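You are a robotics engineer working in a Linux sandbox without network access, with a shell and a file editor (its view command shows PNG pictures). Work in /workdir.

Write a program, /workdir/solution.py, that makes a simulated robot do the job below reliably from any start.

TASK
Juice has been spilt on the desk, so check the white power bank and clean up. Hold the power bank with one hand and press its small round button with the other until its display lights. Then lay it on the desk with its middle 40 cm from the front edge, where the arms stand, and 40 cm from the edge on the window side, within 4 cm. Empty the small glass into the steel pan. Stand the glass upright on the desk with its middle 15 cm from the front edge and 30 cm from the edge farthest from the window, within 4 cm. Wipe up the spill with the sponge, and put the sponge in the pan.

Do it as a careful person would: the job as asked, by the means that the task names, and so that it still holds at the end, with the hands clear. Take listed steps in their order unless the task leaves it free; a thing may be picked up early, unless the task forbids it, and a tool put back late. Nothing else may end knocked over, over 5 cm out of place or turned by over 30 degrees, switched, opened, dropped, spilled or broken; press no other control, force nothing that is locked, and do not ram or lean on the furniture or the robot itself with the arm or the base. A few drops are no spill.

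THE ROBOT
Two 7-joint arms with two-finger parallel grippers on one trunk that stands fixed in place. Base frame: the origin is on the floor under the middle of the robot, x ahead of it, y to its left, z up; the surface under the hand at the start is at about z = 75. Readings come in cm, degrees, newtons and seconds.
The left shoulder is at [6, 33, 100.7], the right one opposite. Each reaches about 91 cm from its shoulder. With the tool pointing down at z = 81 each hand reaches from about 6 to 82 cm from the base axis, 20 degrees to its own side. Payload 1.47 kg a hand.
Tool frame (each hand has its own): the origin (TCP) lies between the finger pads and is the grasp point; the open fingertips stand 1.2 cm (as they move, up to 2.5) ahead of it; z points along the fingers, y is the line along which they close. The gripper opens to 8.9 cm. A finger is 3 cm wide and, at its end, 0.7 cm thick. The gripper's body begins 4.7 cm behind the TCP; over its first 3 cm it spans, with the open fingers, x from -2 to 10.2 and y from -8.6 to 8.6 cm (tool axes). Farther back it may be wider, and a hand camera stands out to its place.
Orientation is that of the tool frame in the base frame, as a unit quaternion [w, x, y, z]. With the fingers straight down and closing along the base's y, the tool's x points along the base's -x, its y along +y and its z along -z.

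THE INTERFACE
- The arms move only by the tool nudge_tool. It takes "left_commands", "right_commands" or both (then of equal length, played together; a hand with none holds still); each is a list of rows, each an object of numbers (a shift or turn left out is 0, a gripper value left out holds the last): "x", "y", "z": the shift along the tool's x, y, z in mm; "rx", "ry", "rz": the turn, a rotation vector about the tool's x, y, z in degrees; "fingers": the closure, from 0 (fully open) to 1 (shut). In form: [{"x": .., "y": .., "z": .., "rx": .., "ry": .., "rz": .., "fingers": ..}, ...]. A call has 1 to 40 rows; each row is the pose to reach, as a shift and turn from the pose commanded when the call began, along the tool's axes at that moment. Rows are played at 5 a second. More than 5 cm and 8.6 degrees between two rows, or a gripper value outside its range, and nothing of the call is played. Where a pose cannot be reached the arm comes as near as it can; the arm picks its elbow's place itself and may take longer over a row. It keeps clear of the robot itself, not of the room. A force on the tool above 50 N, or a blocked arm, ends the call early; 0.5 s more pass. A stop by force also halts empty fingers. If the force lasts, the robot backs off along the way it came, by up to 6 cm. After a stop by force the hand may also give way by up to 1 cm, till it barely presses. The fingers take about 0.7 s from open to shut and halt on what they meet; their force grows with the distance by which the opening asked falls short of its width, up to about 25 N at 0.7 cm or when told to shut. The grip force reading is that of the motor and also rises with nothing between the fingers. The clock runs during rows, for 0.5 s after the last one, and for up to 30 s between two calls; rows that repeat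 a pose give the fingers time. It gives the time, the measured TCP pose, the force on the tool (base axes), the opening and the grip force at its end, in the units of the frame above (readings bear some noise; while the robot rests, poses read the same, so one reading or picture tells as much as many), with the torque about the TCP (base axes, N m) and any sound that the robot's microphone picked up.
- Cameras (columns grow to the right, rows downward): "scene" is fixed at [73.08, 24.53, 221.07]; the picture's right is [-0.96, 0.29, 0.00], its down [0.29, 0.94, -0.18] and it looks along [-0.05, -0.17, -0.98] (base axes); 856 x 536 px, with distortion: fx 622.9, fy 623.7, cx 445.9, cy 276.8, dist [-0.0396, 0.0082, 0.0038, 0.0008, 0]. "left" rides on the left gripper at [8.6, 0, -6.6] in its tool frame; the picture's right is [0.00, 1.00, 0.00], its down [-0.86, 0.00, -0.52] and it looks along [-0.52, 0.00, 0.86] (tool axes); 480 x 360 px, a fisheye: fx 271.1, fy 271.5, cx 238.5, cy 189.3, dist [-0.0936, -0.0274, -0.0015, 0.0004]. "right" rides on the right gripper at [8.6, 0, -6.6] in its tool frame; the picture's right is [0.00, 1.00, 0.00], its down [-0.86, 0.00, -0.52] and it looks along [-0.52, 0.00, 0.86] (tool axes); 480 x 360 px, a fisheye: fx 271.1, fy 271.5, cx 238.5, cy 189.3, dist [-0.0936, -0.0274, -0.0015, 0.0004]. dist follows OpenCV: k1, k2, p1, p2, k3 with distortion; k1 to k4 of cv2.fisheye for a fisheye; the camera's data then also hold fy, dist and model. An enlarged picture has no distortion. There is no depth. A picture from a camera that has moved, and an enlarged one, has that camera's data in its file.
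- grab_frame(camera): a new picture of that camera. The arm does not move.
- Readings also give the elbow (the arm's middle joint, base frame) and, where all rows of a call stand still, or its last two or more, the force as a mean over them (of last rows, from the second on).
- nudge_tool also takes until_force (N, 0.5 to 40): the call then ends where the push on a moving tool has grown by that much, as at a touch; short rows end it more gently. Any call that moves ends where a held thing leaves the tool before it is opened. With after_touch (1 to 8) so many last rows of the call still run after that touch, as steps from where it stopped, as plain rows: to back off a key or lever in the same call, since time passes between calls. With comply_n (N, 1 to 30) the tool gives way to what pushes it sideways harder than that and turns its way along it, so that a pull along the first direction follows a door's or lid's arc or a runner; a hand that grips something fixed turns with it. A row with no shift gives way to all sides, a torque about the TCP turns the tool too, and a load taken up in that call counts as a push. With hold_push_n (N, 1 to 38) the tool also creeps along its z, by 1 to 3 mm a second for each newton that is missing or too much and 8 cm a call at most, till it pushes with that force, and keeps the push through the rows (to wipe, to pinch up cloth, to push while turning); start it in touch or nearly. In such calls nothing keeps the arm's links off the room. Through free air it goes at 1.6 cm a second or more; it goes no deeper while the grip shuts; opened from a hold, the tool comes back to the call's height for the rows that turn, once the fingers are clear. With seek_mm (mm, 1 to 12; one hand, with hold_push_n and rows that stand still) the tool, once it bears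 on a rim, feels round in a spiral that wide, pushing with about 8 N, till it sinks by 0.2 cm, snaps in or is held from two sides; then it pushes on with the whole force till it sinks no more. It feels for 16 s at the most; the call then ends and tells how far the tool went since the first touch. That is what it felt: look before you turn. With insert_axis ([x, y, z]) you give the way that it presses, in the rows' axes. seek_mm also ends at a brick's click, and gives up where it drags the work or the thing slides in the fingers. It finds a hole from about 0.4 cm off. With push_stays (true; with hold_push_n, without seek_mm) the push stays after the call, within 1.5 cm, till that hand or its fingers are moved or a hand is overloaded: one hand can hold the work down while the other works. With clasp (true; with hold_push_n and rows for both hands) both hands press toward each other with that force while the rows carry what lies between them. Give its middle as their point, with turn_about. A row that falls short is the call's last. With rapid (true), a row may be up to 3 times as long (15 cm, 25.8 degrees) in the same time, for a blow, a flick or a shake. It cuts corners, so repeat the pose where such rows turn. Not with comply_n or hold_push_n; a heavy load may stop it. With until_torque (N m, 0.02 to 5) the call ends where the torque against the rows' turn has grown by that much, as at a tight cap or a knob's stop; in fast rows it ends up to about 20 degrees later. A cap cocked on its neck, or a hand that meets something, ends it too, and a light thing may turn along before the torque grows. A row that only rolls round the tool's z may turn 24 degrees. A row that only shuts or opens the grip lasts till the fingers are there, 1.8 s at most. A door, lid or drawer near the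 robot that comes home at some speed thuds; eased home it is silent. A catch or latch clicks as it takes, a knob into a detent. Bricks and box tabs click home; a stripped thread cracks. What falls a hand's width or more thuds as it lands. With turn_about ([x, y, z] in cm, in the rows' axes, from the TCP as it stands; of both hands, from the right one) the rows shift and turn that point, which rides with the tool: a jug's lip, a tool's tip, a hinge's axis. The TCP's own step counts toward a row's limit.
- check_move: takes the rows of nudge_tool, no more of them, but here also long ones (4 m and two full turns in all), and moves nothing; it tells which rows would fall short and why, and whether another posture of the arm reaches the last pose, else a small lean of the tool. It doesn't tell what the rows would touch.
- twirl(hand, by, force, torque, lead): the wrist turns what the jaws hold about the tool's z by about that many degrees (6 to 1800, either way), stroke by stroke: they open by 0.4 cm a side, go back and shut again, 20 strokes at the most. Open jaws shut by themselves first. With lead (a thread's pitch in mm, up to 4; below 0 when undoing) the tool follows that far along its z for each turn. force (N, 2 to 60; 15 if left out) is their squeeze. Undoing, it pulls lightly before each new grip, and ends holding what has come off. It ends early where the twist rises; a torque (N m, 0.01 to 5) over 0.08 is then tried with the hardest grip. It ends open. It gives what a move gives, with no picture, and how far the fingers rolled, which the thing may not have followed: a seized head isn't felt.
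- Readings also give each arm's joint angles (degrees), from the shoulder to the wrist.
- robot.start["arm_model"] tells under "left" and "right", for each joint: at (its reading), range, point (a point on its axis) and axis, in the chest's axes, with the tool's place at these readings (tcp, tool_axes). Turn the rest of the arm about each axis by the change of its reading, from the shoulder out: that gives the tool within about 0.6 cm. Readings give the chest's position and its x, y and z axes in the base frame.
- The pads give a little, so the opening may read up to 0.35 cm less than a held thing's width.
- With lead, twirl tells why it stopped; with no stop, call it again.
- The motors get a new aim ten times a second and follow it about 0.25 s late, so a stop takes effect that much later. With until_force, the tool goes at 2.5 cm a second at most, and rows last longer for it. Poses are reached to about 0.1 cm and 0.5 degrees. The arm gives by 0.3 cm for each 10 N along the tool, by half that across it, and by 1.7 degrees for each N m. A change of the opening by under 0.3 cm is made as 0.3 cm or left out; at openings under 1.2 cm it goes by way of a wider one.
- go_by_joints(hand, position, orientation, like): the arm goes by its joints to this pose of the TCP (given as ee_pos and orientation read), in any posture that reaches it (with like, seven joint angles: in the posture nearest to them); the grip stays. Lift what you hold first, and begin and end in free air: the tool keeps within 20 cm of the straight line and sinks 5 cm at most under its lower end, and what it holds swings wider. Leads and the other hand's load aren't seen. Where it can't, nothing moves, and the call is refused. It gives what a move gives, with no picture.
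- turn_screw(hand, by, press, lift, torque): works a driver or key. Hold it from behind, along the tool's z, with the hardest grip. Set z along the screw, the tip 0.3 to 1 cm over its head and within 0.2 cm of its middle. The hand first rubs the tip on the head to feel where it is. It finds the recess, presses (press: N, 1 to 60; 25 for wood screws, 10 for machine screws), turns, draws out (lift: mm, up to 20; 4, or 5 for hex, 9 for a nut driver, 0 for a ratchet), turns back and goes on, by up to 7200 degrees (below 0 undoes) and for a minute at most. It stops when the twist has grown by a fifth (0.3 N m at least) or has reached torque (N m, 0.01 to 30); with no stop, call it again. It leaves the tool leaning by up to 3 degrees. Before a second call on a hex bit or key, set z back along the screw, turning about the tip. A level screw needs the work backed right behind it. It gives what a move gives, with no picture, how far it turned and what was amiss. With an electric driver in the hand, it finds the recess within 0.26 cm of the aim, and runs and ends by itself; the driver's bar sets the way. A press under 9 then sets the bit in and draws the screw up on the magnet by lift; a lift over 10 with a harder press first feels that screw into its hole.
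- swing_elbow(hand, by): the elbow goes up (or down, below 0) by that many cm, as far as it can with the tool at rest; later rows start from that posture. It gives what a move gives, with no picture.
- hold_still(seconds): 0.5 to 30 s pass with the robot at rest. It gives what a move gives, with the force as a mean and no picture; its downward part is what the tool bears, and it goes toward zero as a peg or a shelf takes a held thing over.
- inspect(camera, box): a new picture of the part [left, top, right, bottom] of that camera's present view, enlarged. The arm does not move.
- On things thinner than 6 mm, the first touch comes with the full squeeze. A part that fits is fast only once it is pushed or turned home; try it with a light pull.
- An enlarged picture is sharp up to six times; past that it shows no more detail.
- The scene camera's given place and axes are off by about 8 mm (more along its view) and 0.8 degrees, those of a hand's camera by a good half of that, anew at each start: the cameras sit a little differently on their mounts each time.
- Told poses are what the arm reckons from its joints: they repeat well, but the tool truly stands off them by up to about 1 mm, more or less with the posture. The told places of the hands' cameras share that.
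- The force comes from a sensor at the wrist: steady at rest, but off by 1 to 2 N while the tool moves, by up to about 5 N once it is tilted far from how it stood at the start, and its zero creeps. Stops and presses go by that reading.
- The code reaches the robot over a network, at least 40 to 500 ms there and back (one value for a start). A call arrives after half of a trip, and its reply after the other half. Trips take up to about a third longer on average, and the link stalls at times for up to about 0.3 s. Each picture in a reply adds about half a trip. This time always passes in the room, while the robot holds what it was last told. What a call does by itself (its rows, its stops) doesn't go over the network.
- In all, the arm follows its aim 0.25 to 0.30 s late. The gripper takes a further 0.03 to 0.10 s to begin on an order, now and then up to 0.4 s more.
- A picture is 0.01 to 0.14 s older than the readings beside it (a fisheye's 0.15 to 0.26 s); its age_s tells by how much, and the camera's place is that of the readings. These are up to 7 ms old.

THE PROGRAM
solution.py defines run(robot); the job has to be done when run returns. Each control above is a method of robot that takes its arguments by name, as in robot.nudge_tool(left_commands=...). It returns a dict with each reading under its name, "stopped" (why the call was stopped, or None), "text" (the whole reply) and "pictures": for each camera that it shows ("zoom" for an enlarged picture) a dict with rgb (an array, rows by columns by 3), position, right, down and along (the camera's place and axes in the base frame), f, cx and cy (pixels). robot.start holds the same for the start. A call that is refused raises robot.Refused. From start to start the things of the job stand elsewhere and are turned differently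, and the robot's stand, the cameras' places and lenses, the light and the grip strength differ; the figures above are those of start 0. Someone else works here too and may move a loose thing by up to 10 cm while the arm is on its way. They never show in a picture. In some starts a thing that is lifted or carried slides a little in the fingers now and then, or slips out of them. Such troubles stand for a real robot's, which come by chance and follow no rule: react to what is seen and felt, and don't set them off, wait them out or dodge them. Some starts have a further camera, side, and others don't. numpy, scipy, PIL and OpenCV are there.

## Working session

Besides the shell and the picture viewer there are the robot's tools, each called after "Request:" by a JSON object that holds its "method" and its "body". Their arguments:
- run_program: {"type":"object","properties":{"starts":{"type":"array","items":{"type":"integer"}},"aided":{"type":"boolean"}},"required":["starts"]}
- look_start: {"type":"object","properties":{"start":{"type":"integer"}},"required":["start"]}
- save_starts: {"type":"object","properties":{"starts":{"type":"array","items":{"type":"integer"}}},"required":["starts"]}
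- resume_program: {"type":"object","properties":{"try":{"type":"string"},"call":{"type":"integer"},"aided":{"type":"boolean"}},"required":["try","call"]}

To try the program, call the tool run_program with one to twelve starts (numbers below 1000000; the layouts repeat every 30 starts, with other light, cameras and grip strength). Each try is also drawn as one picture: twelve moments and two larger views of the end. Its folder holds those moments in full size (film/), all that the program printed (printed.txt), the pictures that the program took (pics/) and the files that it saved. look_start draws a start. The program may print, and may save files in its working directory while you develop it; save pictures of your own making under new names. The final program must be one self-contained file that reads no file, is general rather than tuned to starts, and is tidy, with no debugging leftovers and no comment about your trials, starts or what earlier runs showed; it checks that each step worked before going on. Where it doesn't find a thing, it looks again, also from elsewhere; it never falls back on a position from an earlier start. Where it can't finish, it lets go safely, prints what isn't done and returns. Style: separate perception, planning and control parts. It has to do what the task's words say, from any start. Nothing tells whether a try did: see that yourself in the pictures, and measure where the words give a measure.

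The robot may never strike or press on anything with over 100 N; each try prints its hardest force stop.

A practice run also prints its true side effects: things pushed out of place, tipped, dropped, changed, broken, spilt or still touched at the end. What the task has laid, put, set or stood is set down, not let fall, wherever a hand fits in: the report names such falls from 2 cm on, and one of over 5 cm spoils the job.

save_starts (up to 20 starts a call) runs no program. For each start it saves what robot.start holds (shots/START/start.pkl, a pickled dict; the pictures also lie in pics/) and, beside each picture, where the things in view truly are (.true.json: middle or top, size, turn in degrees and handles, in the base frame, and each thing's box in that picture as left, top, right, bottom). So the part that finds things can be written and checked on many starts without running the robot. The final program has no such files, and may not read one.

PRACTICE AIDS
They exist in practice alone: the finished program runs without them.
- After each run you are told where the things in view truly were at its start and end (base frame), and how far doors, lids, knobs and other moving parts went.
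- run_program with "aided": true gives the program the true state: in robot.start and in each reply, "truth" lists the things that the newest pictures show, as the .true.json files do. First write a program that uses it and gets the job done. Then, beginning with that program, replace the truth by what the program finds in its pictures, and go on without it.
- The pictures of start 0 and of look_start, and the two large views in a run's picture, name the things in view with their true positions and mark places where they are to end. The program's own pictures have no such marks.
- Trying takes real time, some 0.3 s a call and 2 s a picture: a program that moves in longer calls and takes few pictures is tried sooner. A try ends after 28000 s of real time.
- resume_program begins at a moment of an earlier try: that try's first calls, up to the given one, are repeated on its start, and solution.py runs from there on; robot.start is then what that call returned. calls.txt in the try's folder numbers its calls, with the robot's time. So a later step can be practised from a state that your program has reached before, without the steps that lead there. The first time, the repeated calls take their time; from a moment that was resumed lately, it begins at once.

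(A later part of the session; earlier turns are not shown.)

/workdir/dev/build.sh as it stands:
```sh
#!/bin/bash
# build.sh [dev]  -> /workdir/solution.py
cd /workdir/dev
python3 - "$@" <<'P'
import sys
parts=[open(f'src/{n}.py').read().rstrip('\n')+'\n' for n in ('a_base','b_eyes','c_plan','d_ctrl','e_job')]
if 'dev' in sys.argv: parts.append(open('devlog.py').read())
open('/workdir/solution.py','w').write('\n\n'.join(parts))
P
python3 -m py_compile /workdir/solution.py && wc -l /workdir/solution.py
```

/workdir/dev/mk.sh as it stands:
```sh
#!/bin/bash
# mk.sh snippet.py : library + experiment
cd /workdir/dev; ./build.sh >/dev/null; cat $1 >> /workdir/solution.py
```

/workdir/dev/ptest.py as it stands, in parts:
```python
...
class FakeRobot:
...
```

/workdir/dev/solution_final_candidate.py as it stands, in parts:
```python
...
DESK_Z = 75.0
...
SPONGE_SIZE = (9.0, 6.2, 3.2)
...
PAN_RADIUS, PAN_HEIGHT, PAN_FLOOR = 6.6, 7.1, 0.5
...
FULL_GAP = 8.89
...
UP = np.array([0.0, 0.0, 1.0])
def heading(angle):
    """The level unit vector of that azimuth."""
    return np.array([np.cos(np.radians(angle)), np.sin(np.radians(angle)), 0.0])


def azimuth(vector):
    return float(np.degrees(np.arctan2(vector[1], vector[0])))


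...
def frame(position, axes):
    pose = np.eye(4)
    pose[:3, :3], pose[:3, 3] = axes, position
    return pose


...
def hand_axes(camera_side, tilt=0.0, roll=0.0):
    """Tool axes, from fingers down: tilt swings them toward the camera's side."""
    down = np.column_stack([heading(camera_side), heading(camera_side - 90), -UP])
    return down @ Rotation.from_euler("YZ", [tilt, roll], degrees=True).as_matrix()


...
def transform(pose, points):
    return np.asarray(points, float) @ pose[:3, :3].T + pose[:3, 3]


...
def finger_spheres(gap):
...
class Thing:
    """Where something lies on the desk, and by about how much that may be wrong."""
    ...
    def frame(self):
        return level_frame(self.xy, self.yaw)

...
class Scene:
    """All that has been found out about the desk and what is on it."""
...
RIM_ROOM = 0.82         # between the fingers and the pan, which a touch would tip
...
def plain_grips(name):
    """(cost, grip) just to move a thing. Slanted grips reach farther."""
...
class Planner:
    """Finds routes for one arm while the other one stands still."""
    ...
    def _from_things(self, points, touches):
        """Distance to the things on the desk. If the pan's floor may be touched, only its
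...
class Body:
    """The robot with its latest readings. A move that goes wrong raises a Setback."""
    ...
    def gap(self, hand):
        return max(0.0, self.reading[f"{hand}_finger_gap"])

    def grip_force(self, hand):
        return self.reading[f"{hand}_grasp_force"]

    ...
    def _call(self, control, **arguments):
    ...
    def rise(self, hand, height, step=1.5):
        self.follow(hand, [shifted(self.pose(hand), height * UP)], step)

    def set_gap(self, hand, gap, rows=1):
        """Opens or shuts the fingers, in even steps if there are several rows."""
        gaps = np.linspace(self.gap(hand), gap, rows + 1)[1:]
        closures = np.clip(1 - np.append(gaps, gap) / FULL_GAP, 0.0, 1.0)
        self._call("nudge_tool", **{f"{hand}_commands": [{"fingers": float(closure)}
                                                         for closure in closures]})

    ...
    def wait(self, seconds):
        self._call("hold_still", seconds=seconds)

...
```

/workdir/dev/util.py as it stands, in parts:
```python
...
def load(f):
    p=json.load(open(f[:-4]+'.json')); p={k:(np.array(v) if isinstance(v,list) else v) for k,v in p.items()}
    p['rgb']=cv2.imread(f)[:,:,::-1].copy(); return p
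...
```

```bash
cd /workdir; ls runs | tail -30; ls runs/028_start452 runs/028_start452/pics | head -80; sed -n 105,140p runs/028_start452/calls.txt; cat dev/devlog.py; cat dev/ptest.py | head -80
```

```text
024_start420
024_start421
024_start422
024_start423
024_start424
024_start425
024_start426
024_start427
024_start428
024_start429
025_start424
026_start424
027_start321
027_start33
027_start423
027_start424
027_start441
027_start47
028_start450
028_start451
028_start452
028_start453
028_start454
028_start455
028_start456
028_start457
028_start458
028_start459
029_start452
030_start452
runs/028_start452:
calls.txt
film
film.png
pics
printed.txt
solution.py

runs/028_start452/pics:
000_left.json
000_left.png
000_right.json
000_right.png
000_scene.json
000_scene.png
000_side.json
000_side.png
001_left.json
001_left.png
002_right.json
002_right.png
006_left.json
006_left.png
011_right.json
011_right.png
015_right.json
015_right.png
017_right.json
017_right.png
021_right.json
021_right.png
037_left.json
037_left.png
044_left.json
044_left.png
062_right.json
062_right.png
066_left.json
066_left.png
069_left.json
069_left.png
073_left.json
073_left.png
076_left.json
076_left.png
088_left.json
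088_left.png
106_left.json
106_left.png
108_left.json
108_left.png
112_right.json
112_right.png
115_left.json
115_left.png
118_left.json
118_left.png
121_left.json
121_left.png
144_left.json
144_left.png
147_left.json
147_left.png
158_left.json
158_left.png
161_right.json
161_right.png
164_left.json
164_left.png
167_left.json
167_left.png
105 236.8 s nudge_tool
106 243.1 s nudge_tool
107 247.7 s nudge_tool
108 249.2 s nudge_tool
109 249.7 s check_move
110 252.7 s nudge_tool
111 255.8 s nudge_tool
112 257.3 s nudge_tool
113 257.8 s grab_frame
114 258.6 s check_move
115 261.4 s nudge_tool
116 261.8 s grab_frame
117 263.9 s nudge_tool
118 272.6 s nudge_tool
119 277.5 s hold_still
120 280.6 s nudge_tool
121 282.8 s nudge_tool
122 286.1 s nudge_tool
123 288.8 s nudge_tool
124 290.8 s go_by_joints
125 291.3 s grab_frame
126 293.8 s go_by_joints
127 296.9 s go_by_joints
128 297.4 s grab_frame
129 300.8 s go_by_joints
130 303.1 s go_by_joints
131 303.5 s grab_frame
132 306.6 s go_by_joints
133 307.0 s grab_frame
134 310.3 s go_by_joints
# ---- dev logging ----
import pickle as _pk, sys as _sys, traceback as _tb
_LOG=[]; _TXT=open('trace.txt','w'); _JOB=[None]
def _say(*a): print(*a,file=_TXT,flush=True)
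_call0=Body._call
def _where():
    return '>'.join(f.name for f in _tb.extract_stack() if f.name in vars(Job) and f.name not in('do','attempt','go','view','lead_in'))
def _call(self,control,**k):
    try: r=_call0(self,control,**k)
    except Setback as e: _say(_where(),control,'REFUSED',e); raise
    self.n=getattr(self,'n',0)+1
    if '_truth' in globals(): _truth(r)
    if 'heard' in r['text']:
        _say('   HEARD',r['text'][r['text'].index('heard'):][:60].split('\n')[0])
        if 'CLICK' in globals() and 'click' in r['text']: CLICK[0]+=1
    if control=='grab_frame':
        p=dict(r['pictures'][k['camera']]); p['png']=cv2.imencode('.png',p.pop('rgb'))[1]; sc=_JOB[0].scene
        _LOG.append(dict(n=self.n,where=_where(),cam=k['camera'],pic=p,truth=r.get('truth'),reading={a:b for a,b in self.reading.items() if a.startswith(('left','right','time'))},
          held={h:v and (v.name,v.grip) for h,v in sc.held.items()},things={n:(t.xy.copy(),t.yaw) for n,t in sc.things.items()},desk=sc.desk and vars(sc.desk)))
        _say(self.n,_where(),'PIC',k['camera'],len(_LOG)-1)
    elif control=='check_move':
        if 'fall short' in r['text']: _say(self.n,_where(),'check',r['text'][:200])
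    else:
        h=k.get('hand') or ('left' if 'left_commands' in k else 'right'); R=self.reading
        _say(self.n,_where(),control[:5],h[0],'t',R['time_s'],R[h+'_ee_pos'],'F',R[h+'_ft_force'],'gap',R[h+'_finger_gap'],R[h+'_grasp_force'],'q',[round(v) for v in R[h+'_joint angles']],(r.get('stopped') or '')[:90])
    return r
Body._call=_call
def run(robot):
    job=Job(robot); _JOB[0]=job
    try: job.do()
    except Exception: _tb.print_exc(file=_sys.stdout)
    st={k:v for k,v in robot.start.items()}
    _pk.dump(dict(start=st,log=_LOG),open('log.pkl','wb')); print('sim time',job.body.reading['time_s'],'calls',job.body.n,'pics',len(_LOG))
import sys,glob,pickle,time,warnings; sys.path.insert(0,"/workdir/dev"); warnings.simplefilter("ignore")
from copy import copy
for f in ('a_base','b_eyes','c_plan','d_ctrl'): exec(open(f'/workdir/dev/src/{f}.py').read())
np.set_printoptions(precision=2,suppress=True,linewidth=170)
def tthing(name,T):
    T={t['name']:t for t in T or []}
    if name=='bank' and 'power bank' in T: return Thing(T['power bank']['centre'],T['power bank']['yaw']+180)
    if name=='glass' and 'small glass' in T: return Thing(T['small glass']['centre'])
    if name=='sponge' and 'sponge' in T:
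        c=np.array(T['sponge']['corners']); return Thing(T['sponge']['centre'],azimuth(max([c[1]-c[0],c[2]-c[1]],key=np.linalg.norm)))
    if name=='pan' and 'spare pan' in T and 'milk pan' in T:
        p=np.array(T['spare pan']['top']); return Thing(p,azimuth(np.array(T['milk pan']['centre'])-p))
def pic(e):
    p=dict(e['pic']); p['rgb']=cv2.imdecode(p['png'],1); return p
def runs(pat='01[01]*'):
    for f in sorted(glob.glob(f'/workdir/runs/{pat}/log.pkl')): yield f.split('start')[-1].split('/')[0],pickle.load(open(f,'rb'))
class FakeRobot:
    def __init__(s,start): s.start=start
def draw(view,outline,pose,im,col=(0,255,0),k=1):
    p=transform(pose,outline.points); n=outline.normals@pose[:3,:3].T
    p[:,2]-=((n*(view.position-p)).sum(1)>0)*outline.walls
    for u,v in zip(*view.project(p)):
        if u>-100: cv2.circle(im,(int(round((u+.5)*k-.5)),int(round((v+.5)*k-.5))),1,col,-1)
def show(view,k=1): return cv2.resize((255*(view.lens['rgb'][:,:,::-1]/255.)**.7).astype(np.uint8),None,fx=k,fy=k,interpolation=cv2.INTER_CUBIC)
def mounts(D,upto=99,verbose=False):
    b=Body(FakeRobot(D['start'])); M={h:Mount() for h in HANDS}; out={h:[] for h in HANDS}
    for h in HANDS: M[h].learn(D['start']['pictures'][h],b.pose(h)); out[h].append(M[h].correction)
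    for e in D['log'][:upto]:
        b.reading=e['reading']; h=e['cam']
        if b.gap(h)>8.8 and e['where'].endswith('look_at'): M[h].learn(pic(e),b.pose(h)); out[h].append(M[h].correction)
    return {h:np.array(o) for h,o in out.items()}
def draw2(view,o,pose,im,k=1):
    p=transform(pose,o.points); n=o.normals@pose[:3,:3].T
    p[:,2]-=((n*(view.position-p)).sum(1)>0)*o.walls
    c=o.contrasts(view,pose[None],max(0.2,2*view.pixel_size(pose[:3,3])))[0]
    for u,v,cc in zip(*view.project(p),c):
        if u>-100: cv2.circle(im,(int(round((u+.5)*k-.5)),int(round((v+.5)*k-.5))),2,(255,128,0) if np.isnan(cc) else (0,255,0) if cc>o.contrast else (0,0,255),-1)
def tile(ims,cols,out='/tmp/a.png'):
    ims=list(ims)
    while len(ims)%cols: ims.append(np.zeros_like(ims[0]))
    cv2.imwrite(out,np.vstack([np.hstack(ims[i:i+cols]) for i in range(0,len(ims),cols)]))
def survey_views(D,n=4):
    b=Body(FakeRobot(D['start'])); sc=Scene(); ey=Eyes(b,sc); vs=[]
    if D['log'][0]['where']!='survey': vs=[ey.view(h,D['start']['pictures'][h]) for h in HANDS]
    for e in D['log']:
        if len(vs)>=n or not e['where'].startswith('survey'): break
        b.reading=e['reading']; vs.append(ey.view(e['cam'],pic(e)))
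    return b,sc,ey,vs
```

```bash
cd /workdir; cat runs/029_start452/printed.txt; echo ------; cat runs/030_start452/printed.txt; tail -32 runs/030_start452/solution.py; ls runs/030_start452 runs/030_start452/pics | tail -40; grep -A12 "stow_sponge" runs/027_start47/trace.txt | head -30
```

```text
[[ 0.87 -0.49  0.   62.75]
 [-0.49 -0.87 -0.    1.46]
 [ 0.    0.   -1.   89.91]
 [ 0.    0.    0.    1.  ]]
start [62.75, 1.46, 89.91] gap 7.88 0.1 F [-0.3, -0.2, -1.1] sponge [62.9, 1.3, 87.2] [[68.3, 1.7, 86.0], [60.3, 6.1, 88.2], [57.4, 0.9, 88.2], [65.4, -3.5, 86.1]]
later [62.76, 1.47, 89.95] gap 7.88 0.0 F [-0.6, -0.1, 0.0] sponge [61.9, 0.9, 78.7] [[67.0, -1.3, 77.8], [62.3, 6.4, 77.7], [56.9, 3.1, 79.5], [61.6, -4.3, 79.8]]
------
[[ 0.87 -0.49  0.   62.73]
 [-0.49 -0.87 -0.    1.41]
 [ 0.    0.   -1.   80.94]
 [ 0.    0.    0.    1.  ]]
start [62.73, 1.41, 80.94] gap 6.44 0.1 F [-0.3, 0.2, -1.0] sponge [62.8, 1.4, 77.6] [[68.2, 1.8, 78.9], [60.4, 6.2, 78.8], [57.4, 1.0, 78.9], [65.3, -3.4, 78.9]]
later [62.72, 1.44, 80.92] gap 6.44 0.0 F [-0.4, 0.3, -0.8] sponge [62.8, 1.4, 77.6] [[68.2, 1.8, 78.9], [60.4, 6.2, 78.8], [57.4, 1.0, 78.8], [65.3, -3.4, 78.9]]
                step()
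                return True
            except Setback as setback:
                print(f"Setback: {setback}.")
                self.recover()
        return False

    def do(self):
        """Does the steps in their order, then checks that each of them still holds."""
        steps = {"checking the power bank and laying it down": self.check_bank,
                 "emptying the glass and standing it": self.empty_glass,
                 "wiping up and putting the sponge in the pan": self.clean_up}
        undone = list(steps)
        if self.attempt(self.survey, 3):
            for step in steps.values():
                self.attempt(step, 12)
            undone = [what for what, step in steps.items() if not self.attempt(step, 2)]
        self.recover()
        print(f"Not done: {'; '.join(undone)}." if undone else "The job is done.")


def run(robot):
    Job(robot).do()


def run(robot):
    b=Body(robot); h='left'
    def note(tag):
        r=b._call('grab_frame',camera=h); T={t['name']:t for t in r.get('truth') or []}
        s=T.get('sponge',{})
        print(tag,b.reading['left_ee_pos'],'gap',b.gap(h),b.grip_force(h),'F',b.reading['left_ft_force'],'sponge',s.get('centre'),s.get('corners'))
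    print(np.round(b.pose(h),2)); note('start'); b.wait(2.0); note('later')
runs/030_start452:
calls.txt
film
film.png
pics
printed.txt
solution.py

runs/030_start452/pics:
155_left.json
155_left.png
157_left.json
157_left.png
112 clean_up>stow_sponge>bring_to_pan>carry nudge l t 265.2 [64.1, 1.58, 97.23] F [-0.2, -0.7, -0.2] gap 4.08 5.3 q [27, 18, 1, 104, 6, 29, -19] 
113 clean_up>stow_sponge>bring_to_pan>carry nudge l t 267.9 [77.89, 4.8, 92.52] F [-0.1, 0.1, 0.2] gap 4.08 5.3 q [26, 40, -5, 86, 12, 12, -8] 
114 clean_up>stow_sponge>bring_to_pan PIC left 22
115 clean_up>stow_sponge nudge l t 271.1 [85.31, 1.85, 88.95] F [0.3, -0.3, -0.1] gap 4.08 5.1 q [25, 64, -7, 50, 10, 25, -5] 
116 clean_up>stow_sponge nudge l t 279.2 [85.28, 1.84, 80.3] F [0.1, -0.1, -0.3] gap 4.08 4.8 q [24, 73, -6, 47, 10, 18, -5] 
117 clean_up>stow_sponge hold_ r t 284.2 [33.0, -32.99, 108.01] F [0.1, -0.3, 0.3] gap 8.89 0.0 q [0, -41, 0, 133, 0, 88, 0] 
118 clean_up>stow_sponge nudge l t 286.0 [85.24, 1.86, 80.96] F [0.0, -0.4, -0.5] gap 4.08 5.4 q [24, 72, -6, 48, 10, 18, -5] 
119 clean_up>stow_sponge nudge l t 290.5 [85.37, 1.89, 80.95] F [0.1, -0.2, 0.1] gap 6.63 0.1 q [24, 73, -6, 47, 10, 18, -5] 
120 clean_up>stow_sponge nudge l t 292.6 [85.31, 1.91, 82.5] F [0.3, 0.0, 0.3] gap 6.63 0.0 q [24, 70, -6, 49, 10, 19, -5] 
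121 clean_up>stow_sponge>let_go nudge l t 295.5 [85.31, 1.9, 82.51] F [0.2, -0.1, -0.1] gap 7.67 0.1 q [24, 70, -6, 49, 10, 19, -5] 
122 clean_up>stow_sponge>let_go nudge l t 298.4 [85.32, 1.92, 91.48] F [0.0, 0.0, -0.3] gap 7.67 0.0 q [25, 62, -6, 49, 9, 27, -4] 
123 clean_up>inspect>locate>look_at>travel go_by l t 300.2 [77.24, 4.99, 94.08] F [0.8, 0.2, -0.2] gap 7.67 0.0 q [22, 39, 0, 81, 0, 25, 0] 
124 clean_up>inspect>locate>look_at PIC left 23
125 check_bank>settle>inspect>locate>park>travel go_by l t 303.8 [32.98, 33.03, 107.92] F [-0.2, -0.1, -0.3] gap 7.67 0.1 q [0, -41, 0, 133, 0, 87, 0] 
126 check_bank>settle>inspect>locate>look_at>travel go_by r t 306.1 [64.76, -25.64, 95.55] F [-0.3, 0.0, 0.0] gap 8.89 0.1 q [4, 10, 4, 115, -2, 32, 1] 
127 check_bank>settle>inspect>locate>look_at PIC right 24
128 empty_glass>settle>inspect>locate>park>travel go_by r t 309.6 [33.01, -33.01, 108.01] F [0.0, 0.2, -0.1] gap 8.89 0.0 q [0, -41, 0, 133, 0, 88, 0] 
129 empty_glass>settle>inspect>locate>look_at>travel go_by l t 311.9 [39.51, 25.61, 95.53] F [0.2, 0.1, 0.2] gap 7.67 0.1 q [12, -42, 0, 163, 0, 36, 0] 
130 empty_glass>settle>inspect>locate>look_at PIC left 25
131 clean_up>inspect>locate>look_at>travel go_by l t 315.4 [77.24, 5.02, 93.99] F [0.2, -0.2, 0.3] gap 7.67 0.0 q [21, 39, 0, 81, -1, 25, 1] 
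132 clean_up>inspect>locate>look_at PIC left 26
133 recover>park>travel go_by l t 319.0 [32.98, 33.06, 107.93] F [0.2, -0.4, -0.5] gap 7.67 0.0 q [0, -41, 0, 133, 0, 88, 0] 
```

```bash
cd /workdir; ls runs/029_start452/pics; python3 - <<'P'
import cv2,glob,numpy as np
fs=['runs/028_start452/pics/118_left.png','runs/028_start452/pics/121_left.png']+sorted(glob.glob('runs/030_start452/pics/*.png'))[:1]+sorted(glob.glob('runs/029_start452/pics/*.png'))
fs=['runs/028_start452/pics/147_left.png']+fs[2:]
print(fs)
ims=[cv2.resize((255*(cv2.imread(f)/255.)**.7).astype(np.uint8),None,fx=1.5,fy=1.5,interpolation=cv2.INTER_CUBIC) for f in fs]
while len(ims)%2: ims.append(ims[0]*0)
cv2.imwrite('/tmp/a.png',np.vstack([np.hstack(ims[i:i+2]) for i in range(0,len(ims),2)]))
P
```

```text
158_left.json
158_left.png
160_left.json
160_left.png
['runs/028_start452/pics/147_left.png', 'runs/030_start452/pics/155_left.png', 'runs/029_start452/pics/158_left.png', 'runs/029_start452/pics/160_left.png']
```

View /tmp/a.png

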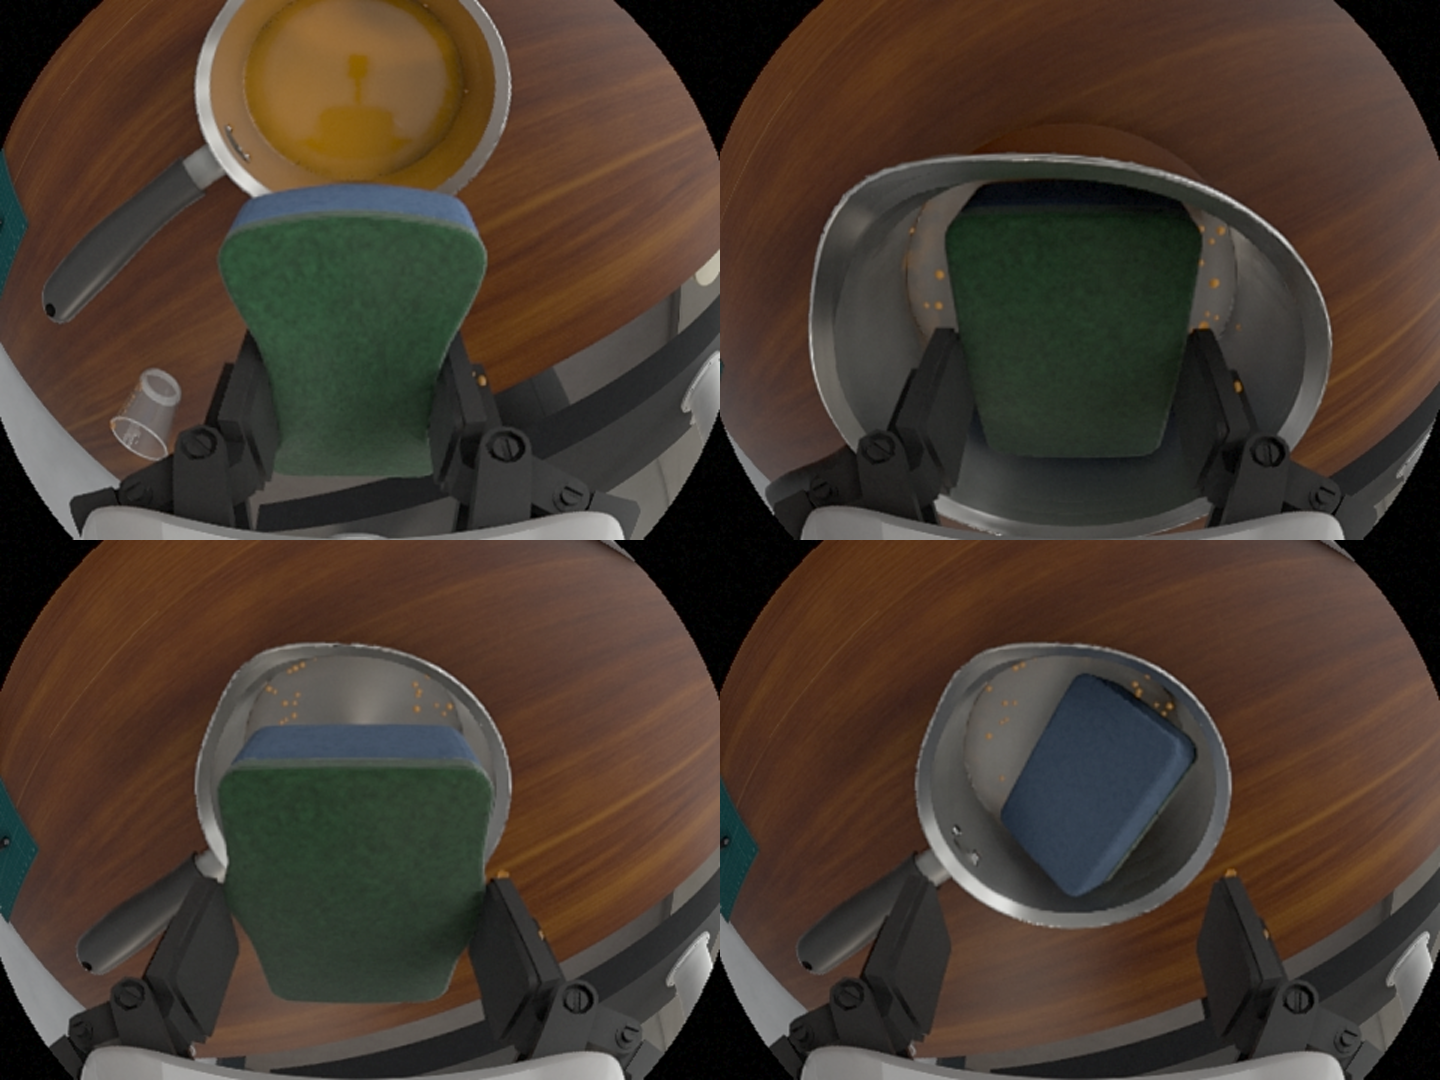

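```bash
cd /workdir/dev; cat > /tmp/lr.py <<'P'
exec(open('/workdir/dev/ptest.py').read())
D=pickle.load(open('/workdir/runs/027_start47/log.pkl','rb'))
b=Body(FakeRobot(D['start'])); sc=Scene(); pl=Planner(b,sc); sc.things['pan']=Thing([60,0],90+45)
pan=sc.things['pan']
def least(pose,gap,room=RIM_ROOM):
    fingers, rises = np.array(finger_spheres(gap)), np.arange(0.0, 7.3, 0.1)
    centres = transform(pose, fingers[:, :3]) + rises[:, None, None] * UP
    r = pl._from_things(centres, ("sponge", "spill", "pan floor")) - fingers[:, 3]
    return min(rises[r.min(1) > room], default=np.nan)
sc.things['pan']=Thing([60,0],180+0)
sc.things['pan']=Thing([60,0],0)
for cost,grip in plain_grips('sponge')[:5]:
    own_side, middle = azimuth(grip[:3, 1]) + 90, SPONGE_SIZE[2] / 2 * UP
    tilt=np.degrees(np.arctan2(grip[2, 0], -grip[2, 2]))
    for pitch in (0,-10,10):
      for short in (0,0.8):
        side=0.0
        axes = hand_axes(side, pitch) @ hand_axes(own_side).T
        centre = np.append(pan.xy, DESK_Z + PAN_FLOOR) + middle - short * heading(side)
        bottom = frame(centre - axes @ middle, axes) @ grip
        print(f'tilt {tilt:3.0f} pitch {pitch:3} short {short}',np.array([least(bottom,g) for g in (4.2,6.6,6.9,7.2,7.5,7.8,8.3,8.89)]))
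P
python3 /tmp/lr.py; cd /workdir; for d in runs/027_start* runs/023_start*; do echo $d $(grep "stow_sponge" $d/trace.txt | grep -v "carry\|PIC\|hold_" | awk '{for(i=1;i<=NF;i++) if($i=="F") printf "%s/%s/%s  ", $(i-1), $(i+3), $(i+5)}'); done
```

```text
tilt   0 pitch   0 short 0 [0.  0.1 0.1 0.3 0.8 1.  1.2 2.5]
tilt   0 pitch   0 short 0.8 [0.  0.2 0.1 0.6 0.9 1.1 2.4 2.7]
tilt   0 pitch -10 short 0 [0.  0.3 0.2 0.7 1.  1.1 2.3 2.8]
tilt   0 pitch -10 short 0.8 [0.  0.2 0.2 0.4 0.8 1.  2.  2.6]
tilt   0 pitch  10 short 0 [0.  0.3 0.2 0.7 1.  1.1 2.3 2.8]
tilt   0 pitch  10 short 0.8 [0.  0.3 0.9 1.1 1.3 2.5 2.9 3. ]
tilt  18 pitch   0 short 0 [0.  0.2 0.2 0.6 0.9 1.1 2.2 2.7]
tilt  18 pitch   0 short 0.8 [0.  0.5 0.9 1.1 1.2 2.2 2.7 2.9]
tilt  18 pitch -10 short 0 [0.  0.  0.  0.2 0.6 0.8 1.  2.4]
tilt  18 pitch -10 short 0.8 [0.  0.  0.  0.6 0.8 1.  2.3 2.6]
tilt  18 pitch  10 short 0 [0.2 0.6 1.1 1.3 1.4 1.5 2.7 3.1]
tilt  18 pitch  10 short 0.8 [0.6 1.5 1.6 1.7 2.6 2.9 3.2 3.3]
tilt  30 pitch   0 short 0 [0.  0.4 0.7 1.  1.1 1.3 2.3 2.8]
tilt  30 pitch   0 short 0.8 [0.4 1.1 1.3 1.4 1.5 2.4 2.8 3. ]
tilt  30 pitch -10 short 0 [0.  0.1 0.  0.3 0.7 0.8 1.  2.4]
tilt  30 pitch -10 short 0.8 [0.  0.1 0.5 0.8 0.9 1.1 2.4 2.7]
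tilt  30 pitch  10 short 0 [0.9 1.3 1.5 1.7 1.8 1.8 2.9 3.2]
tilt  30 pitch  10 short 0.8 [1.1 1.9 2.  2.  2.8 3.  3.3 3.4]
tilt  42 pitch   0 short 0 [0.7 0.9 1.3 1.4 1.6 1.7 2.5 2.9]
tilt  42 pitch   0 short 0.8 [1.  1.6 1.7 1.8 1.9 2.6 3.  3.2]
tilt  42 pitch -10 short 0 [0.  0.4 0.4 0.8 1.  1.1 1.3 2.6]
tilt  42 pitch -10 short 0.8 [0.2 0.8 1.  1.2 1.3 1.4 2.6 2.8]
tilt  42 pitch  10 short 0 [1.5 1.9 2.1 2.2 2.2 2.3 3.  3.4]
tilt  42 pitch  10 short 0.8 [1.7 2.4 2.4 2.5 2.9 3.2 3.5 3.6]
tilt  52 pitch   0 short 0 [1.5 1.9 2.  2.1 2.2 2.4 3.  3.3]
tilt  52 pitch   0 short 0.8 [1.6 2.3 2.3 2.6 3.  3.2 3.4 3.5]
tilt  52 pitch -10 short 0 [0.6 1.  1.2 1.4 1.5 1.5 2.5 2.8]
tilt  52 pitch -10 short 0.8 [0.9 1.6 1.6 1.7 2.1 2.6 2.9 3.1]
tilt  52 pitch  10 short 0 [2.3 2.8 2.8 2.9 2.9 3.2 3.6 3.8]
tilt  52 pitch  10 short 0.8 [2.4 3.  3.1 3.4 3.6 3.8 3.9 4. ]
runs/027_start321 89.13]/0.0]/4.28 80.85]/0.0]/4.28 81.71]/-0.4]/4.28 81.76]/-0.2]/6.68 83.31]/-0.4]/6.68 83.31]/-0.1]/7.63 92.3]/0.0]/7.63
runs/027_start33 88.96]/-1.7]/4.32 80.4]/-1.9]/4.32 81.06]/-2.7]/4.32 81.13]/-1.8]/6.57 82.72]/-1.7]/6.57 82.72]/-1.6]/7.65 91.64]/-1.9]/7.65
runs/027_start423 89.33]/1.5]/4.32 80.34]/1.8]/4.32 80.96]/-0.2]/4.28 80.95]/0.4]/6.68 82.53]/0.2]/6.68 82.54]/0.6]/7.72 91.55]/0.5]/7.68
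runs/027_start424 88.73]/-0.7]/4.35 80.14]/-0.3]/4.35 80.61]/-0.8]/4.35 80.65]/-0.1]/6.64 82.18]/0.1]/6.64 82.19]/0.0]/7.63 91.15]/-0.1]/7.63
runs/027_start441 88.98]/0.5]/4.32 80.94]/-0.2]/4.32 81.76]/0.0]/4.32 81.71]/0.0]/6.64 83.4]/-0.4]/6.64 83.35]/-0.3]/7.84 92.3]/0.3]/7.84
runs/027_start47 88.95]/-0.1]/4.08 80.3]/-0.3]/4.08 80.96]/-0.5]/4.08 80.95]/0.1]/6.63 82.5]/0.3]/6.63 82.51]/-0.1]/7.67 91.48]/-0.3]/7.67
runs/023_start1003 88.29]/-0.3]/4.41 79.32]/1.3]/4.41 79.2]/0.1]/6.73 80.87]/0.1]/6.73 80.83]/0.1]/7.8 89.85]/-0.1]/7.8
runs/023_start1008 88.75]/0.2]/4.37 79.74]/2.5]/4.41 79.56]/0.4]/6.59 81.18]/0.4]/6.59 81.21]/0.3]/7.92 90.26]/0.3]/7.92
runs/023_start1010 88.41]/-0.2]/4.4 79.36]/1.5]/4.4 79.35]/0.0]/6.73 80.94]/-0.2]/6.73 80.93]/-0.2]/7.7 89.92]/-0.4]/7.7
runs/023_start1016 88.83]/0.9]/4.36 79.95]/1.1]/4.36 79.88]/0.4]/6.64 81.48]/0.3]/6.64 81.44]/0.2]/7.64 90.51]/0.2]/7.64
runs/023_start1018 88.71]/0.2]/4.28 79.96]/1.2]/4.28 79.94]/0.2]/6.64 81.52]/0.0]/6.64 81.52]/-0.2]/7.84 90.53]/0.0]/7.84
runs/023_start1019 88.71]/-0.5]/4.4 79.85]/1.1]/4.4 79.84]/-0.5]/6.6 81.38]/-0.2]/6.6 81.4]/-0.2]/7.68 90.47]/-0.2]/7.68
runs/023_start1024 88.8]/-1.8]/4.36 80.61]/-0.7]/4.36 80.64]/-0.6]/6.63 82.31]/-1.1]/6.63 82.22]/-0.9]/7.69 91.26]/-0.9]/7.69
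runs/023_start1047 88.77]/-0.4]/4.29 80.7]/-0.7]/4.29 80.72]/-0.1]/6.6 82.26]/-0.2]/6.6 82.26]/-0.1]/7.92 91.24]/-0.4]/7.92
runs/023_start1054 88.94]/-1.8]/4.4 80.55]/-1.3]/4.4 80.63]/-1.0]/6.57 82.21]/-1.3]/6.57 82.2]/-1.4]/7.76 91.29]/-1.1]/7.76
runs/023_start1062 88.71]/0.0]/4.32 79.59]/1.5]/4.35 79.55]/-0.1]/6.72 81.13]/-0.4]/6.72 81.14]/-0.2]/7.68 90.15]/0.1]/7.68
runs/023_start1085 88.74]/0.2]/4.41 79.89]/0.9]/4.41 79.84]/0.5]/6.54 81.37]/0.2]/6.54 81.37]/0.2]/7.77 90.39]/0.2]/7.77
runs/023_start57 89.0]/0.6]/4.32 80.49]/-0.3]/4.32 80.39]/0.0]/6.66 82.02]/0.0]/6.66 82.03]/0.0]/7.79 91.09]/-0.1]/7.79
```

```bash
cd /workdir/dev; cat > e8.py <<'P'


def run(robot):
    b=Body(robot); h='left'
    def note(tag):
        r=b._call('grab_frame',camera=h); T={t['name']:t for t in r.get('truth') or []}
        s=T.get('sponge',{})
        print(tag,b.reading['left_ee_pos'],'gap',b.gap(h),b.grip_force(h),'F',b.reading['left_ft_force'],'sponge',s.get('centre'),s.get('corners'))
    note('start')
    b.set_gap(h,7.8,rows=8); note('7.8')
    b.rise(h,0.6,step=0.3); b.set_gap(h,FULL_GAP,rows=3); note('full')
    b.rise(h,1.5,step=0.5); note('risen')
    b.wait(2.0); note('later')
    b.rise(h,6.0,step=0.5); note('high')
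P
./mk.sh e8.py
```

```text
(no output)
```

Request:
{"method": "resume_program", "body": {"try": "028_start452", "call": 121, "aided": true}}

```text
start 452: the program ran to its end; ended at 301 s after 12 calls; force stops 0; side effects: none; picture: runs/031_start452/film.png
truly, at the start (base frame, cm): power bank middle [45.3, -38.0, 76.2], turned 45.0 degrees; power bank button middle [40.4, -41.0, 77.5], slid to -0.0 (shut 0.0, open 0.1); repair desk top [77.2, 0.0, 75.0], turned -90.0 degrees; small glass middle [39.7, 47.4, 78.6], turned -23.0 degrees; milk pan middle [63.2, 9.1, 79.9], turned 90.0 degrees; sponge middle [42.2, 17.5, 76.6]; spare pan top [62.8, 1.6, 75.5], turned 90.0 degrees
truly, at the end (base frame, cm): power bank middle [74.3, -20.6, 76.2], turned -118.0 degrees; repair desk top [77.2, 0.0, 75.0], turned -90.0 degrees; small glass middle [49.7, 29.8, 78.6], turned -38.0 degrees; milk pan middle [63.2, 9.1, 79.9], turned 90.0 degrees; sponge middle [62.4, 0.6, 77.1]; spare pan top [62.8, 1.6, 75.5], turned 90.0 degrees; lid latch middle [96.3, -20.9, 92.2], turned to -0.0 degrees (shut 0.0, open 60.0)
truly, parts that move: power bank button slides from 0 (shut) to 1 (open) mm: -0 at the start, -0 to -0 on the way, -0 at the end; lid latch turns from 0 (shut) to 60 (open) degrees: -0 at the start, -0 to -0 on the way, -0 at the end
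start [62.73, 1.41, 80.94] gap 6.44 0.1 F [-0.3, 0.2, -1.0] sponge [62.8, 1.4, 77.6] [[68.2, 1.8, 78.9], [60.4, 6.2, 78.8], [57.4, 1.0, 78.9], [65.3, -3.4, 78.9]]
7.8 [62.73, 1.45, 80.97] gap 7.88 0.0 F [-0.2, -0.2, -0.8] sponge [62.8, 1.4, 78.2] [[68.2, 1.8, 79.5], [60.4, 6.2, 79.5], [57.4, 1.0, 79.5], [65.2, -3.4, 79.5]]
full [62.74, 1.47, 81.58] gap 8.88 0.1 F [-0.3, 0.1, -0.1] sponge [62.4, 0.6, 77.1] [[67.7, 1.4, 78.4], [59.6, 5.2, 77.4], [57.0, -0.2, 78.4], [65.2, -4.0, 78.4]]
risen [62.7, 1.41, 83.07] gap 8.88 0.0 F [-0.3, 0.3, -0.5] sponge [62.4, 0.6, 77.1] [[67.7, 1.4, 78.4], [59.6, 5.2, 77.4], [57.0, -0.2, 78.4], [65.2, -4.0, 78.4]]
later [62.73, 1.44, 83.09] gap 8.88 0.1 F [-0.5, 0.1, -0.3] sponge [62.4, 0.6, 77.1] [[67.7, 1.4, 78.4], [59.6, 5.2, 77.4], [57.0, -0.2, 78.4], [65.2, -4.0, 78.4]]
high [62.71, 1.46, 89.06] gap 8.88 0.0 F [-0.2, 0.0, 0.0] sponge [62.4, 0.6, 77.1] [[67.7, 1.4, 78.4], [59.6, 5.2, 77.4], [57.0, -0.2, 78.4], [65.2, -4.0, 78.4]]
```

```bash
cd /workdir; cat > dev/sheet2.py <<'P'
import cv2,glob,numpy as np,sys
fs=[f for p in sys.argv[2:] for f in sorted(glob.glob(p))]
c=int(sys.argv[1]); print(fs)
ims=[(255*(cv2.imread(f)/255.)**.7).astype(np.uint8) for f in fs]
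while len(ims)%c: ims.append(ims[0]*0)
cv2.imwrite('/tmp/a.png',np.vstack([np.hstack(ims[i:i+c]) for i in range(0,len(ims),c)]))
P
python3 dev/sheet2.py 3 'runs/031_start452/pics/*.png'
```

```text
['runs/031_start452/pics/156_left.png', 'runs/031_start452/pics/158_left.png', 'runs/031_start452/pics/161_left.png', 'runs/031_start452/pics/163_left.png', 'runs/031_start452/pics/166_left.png', 'runs/031_start452/pics/168_left.png']
```

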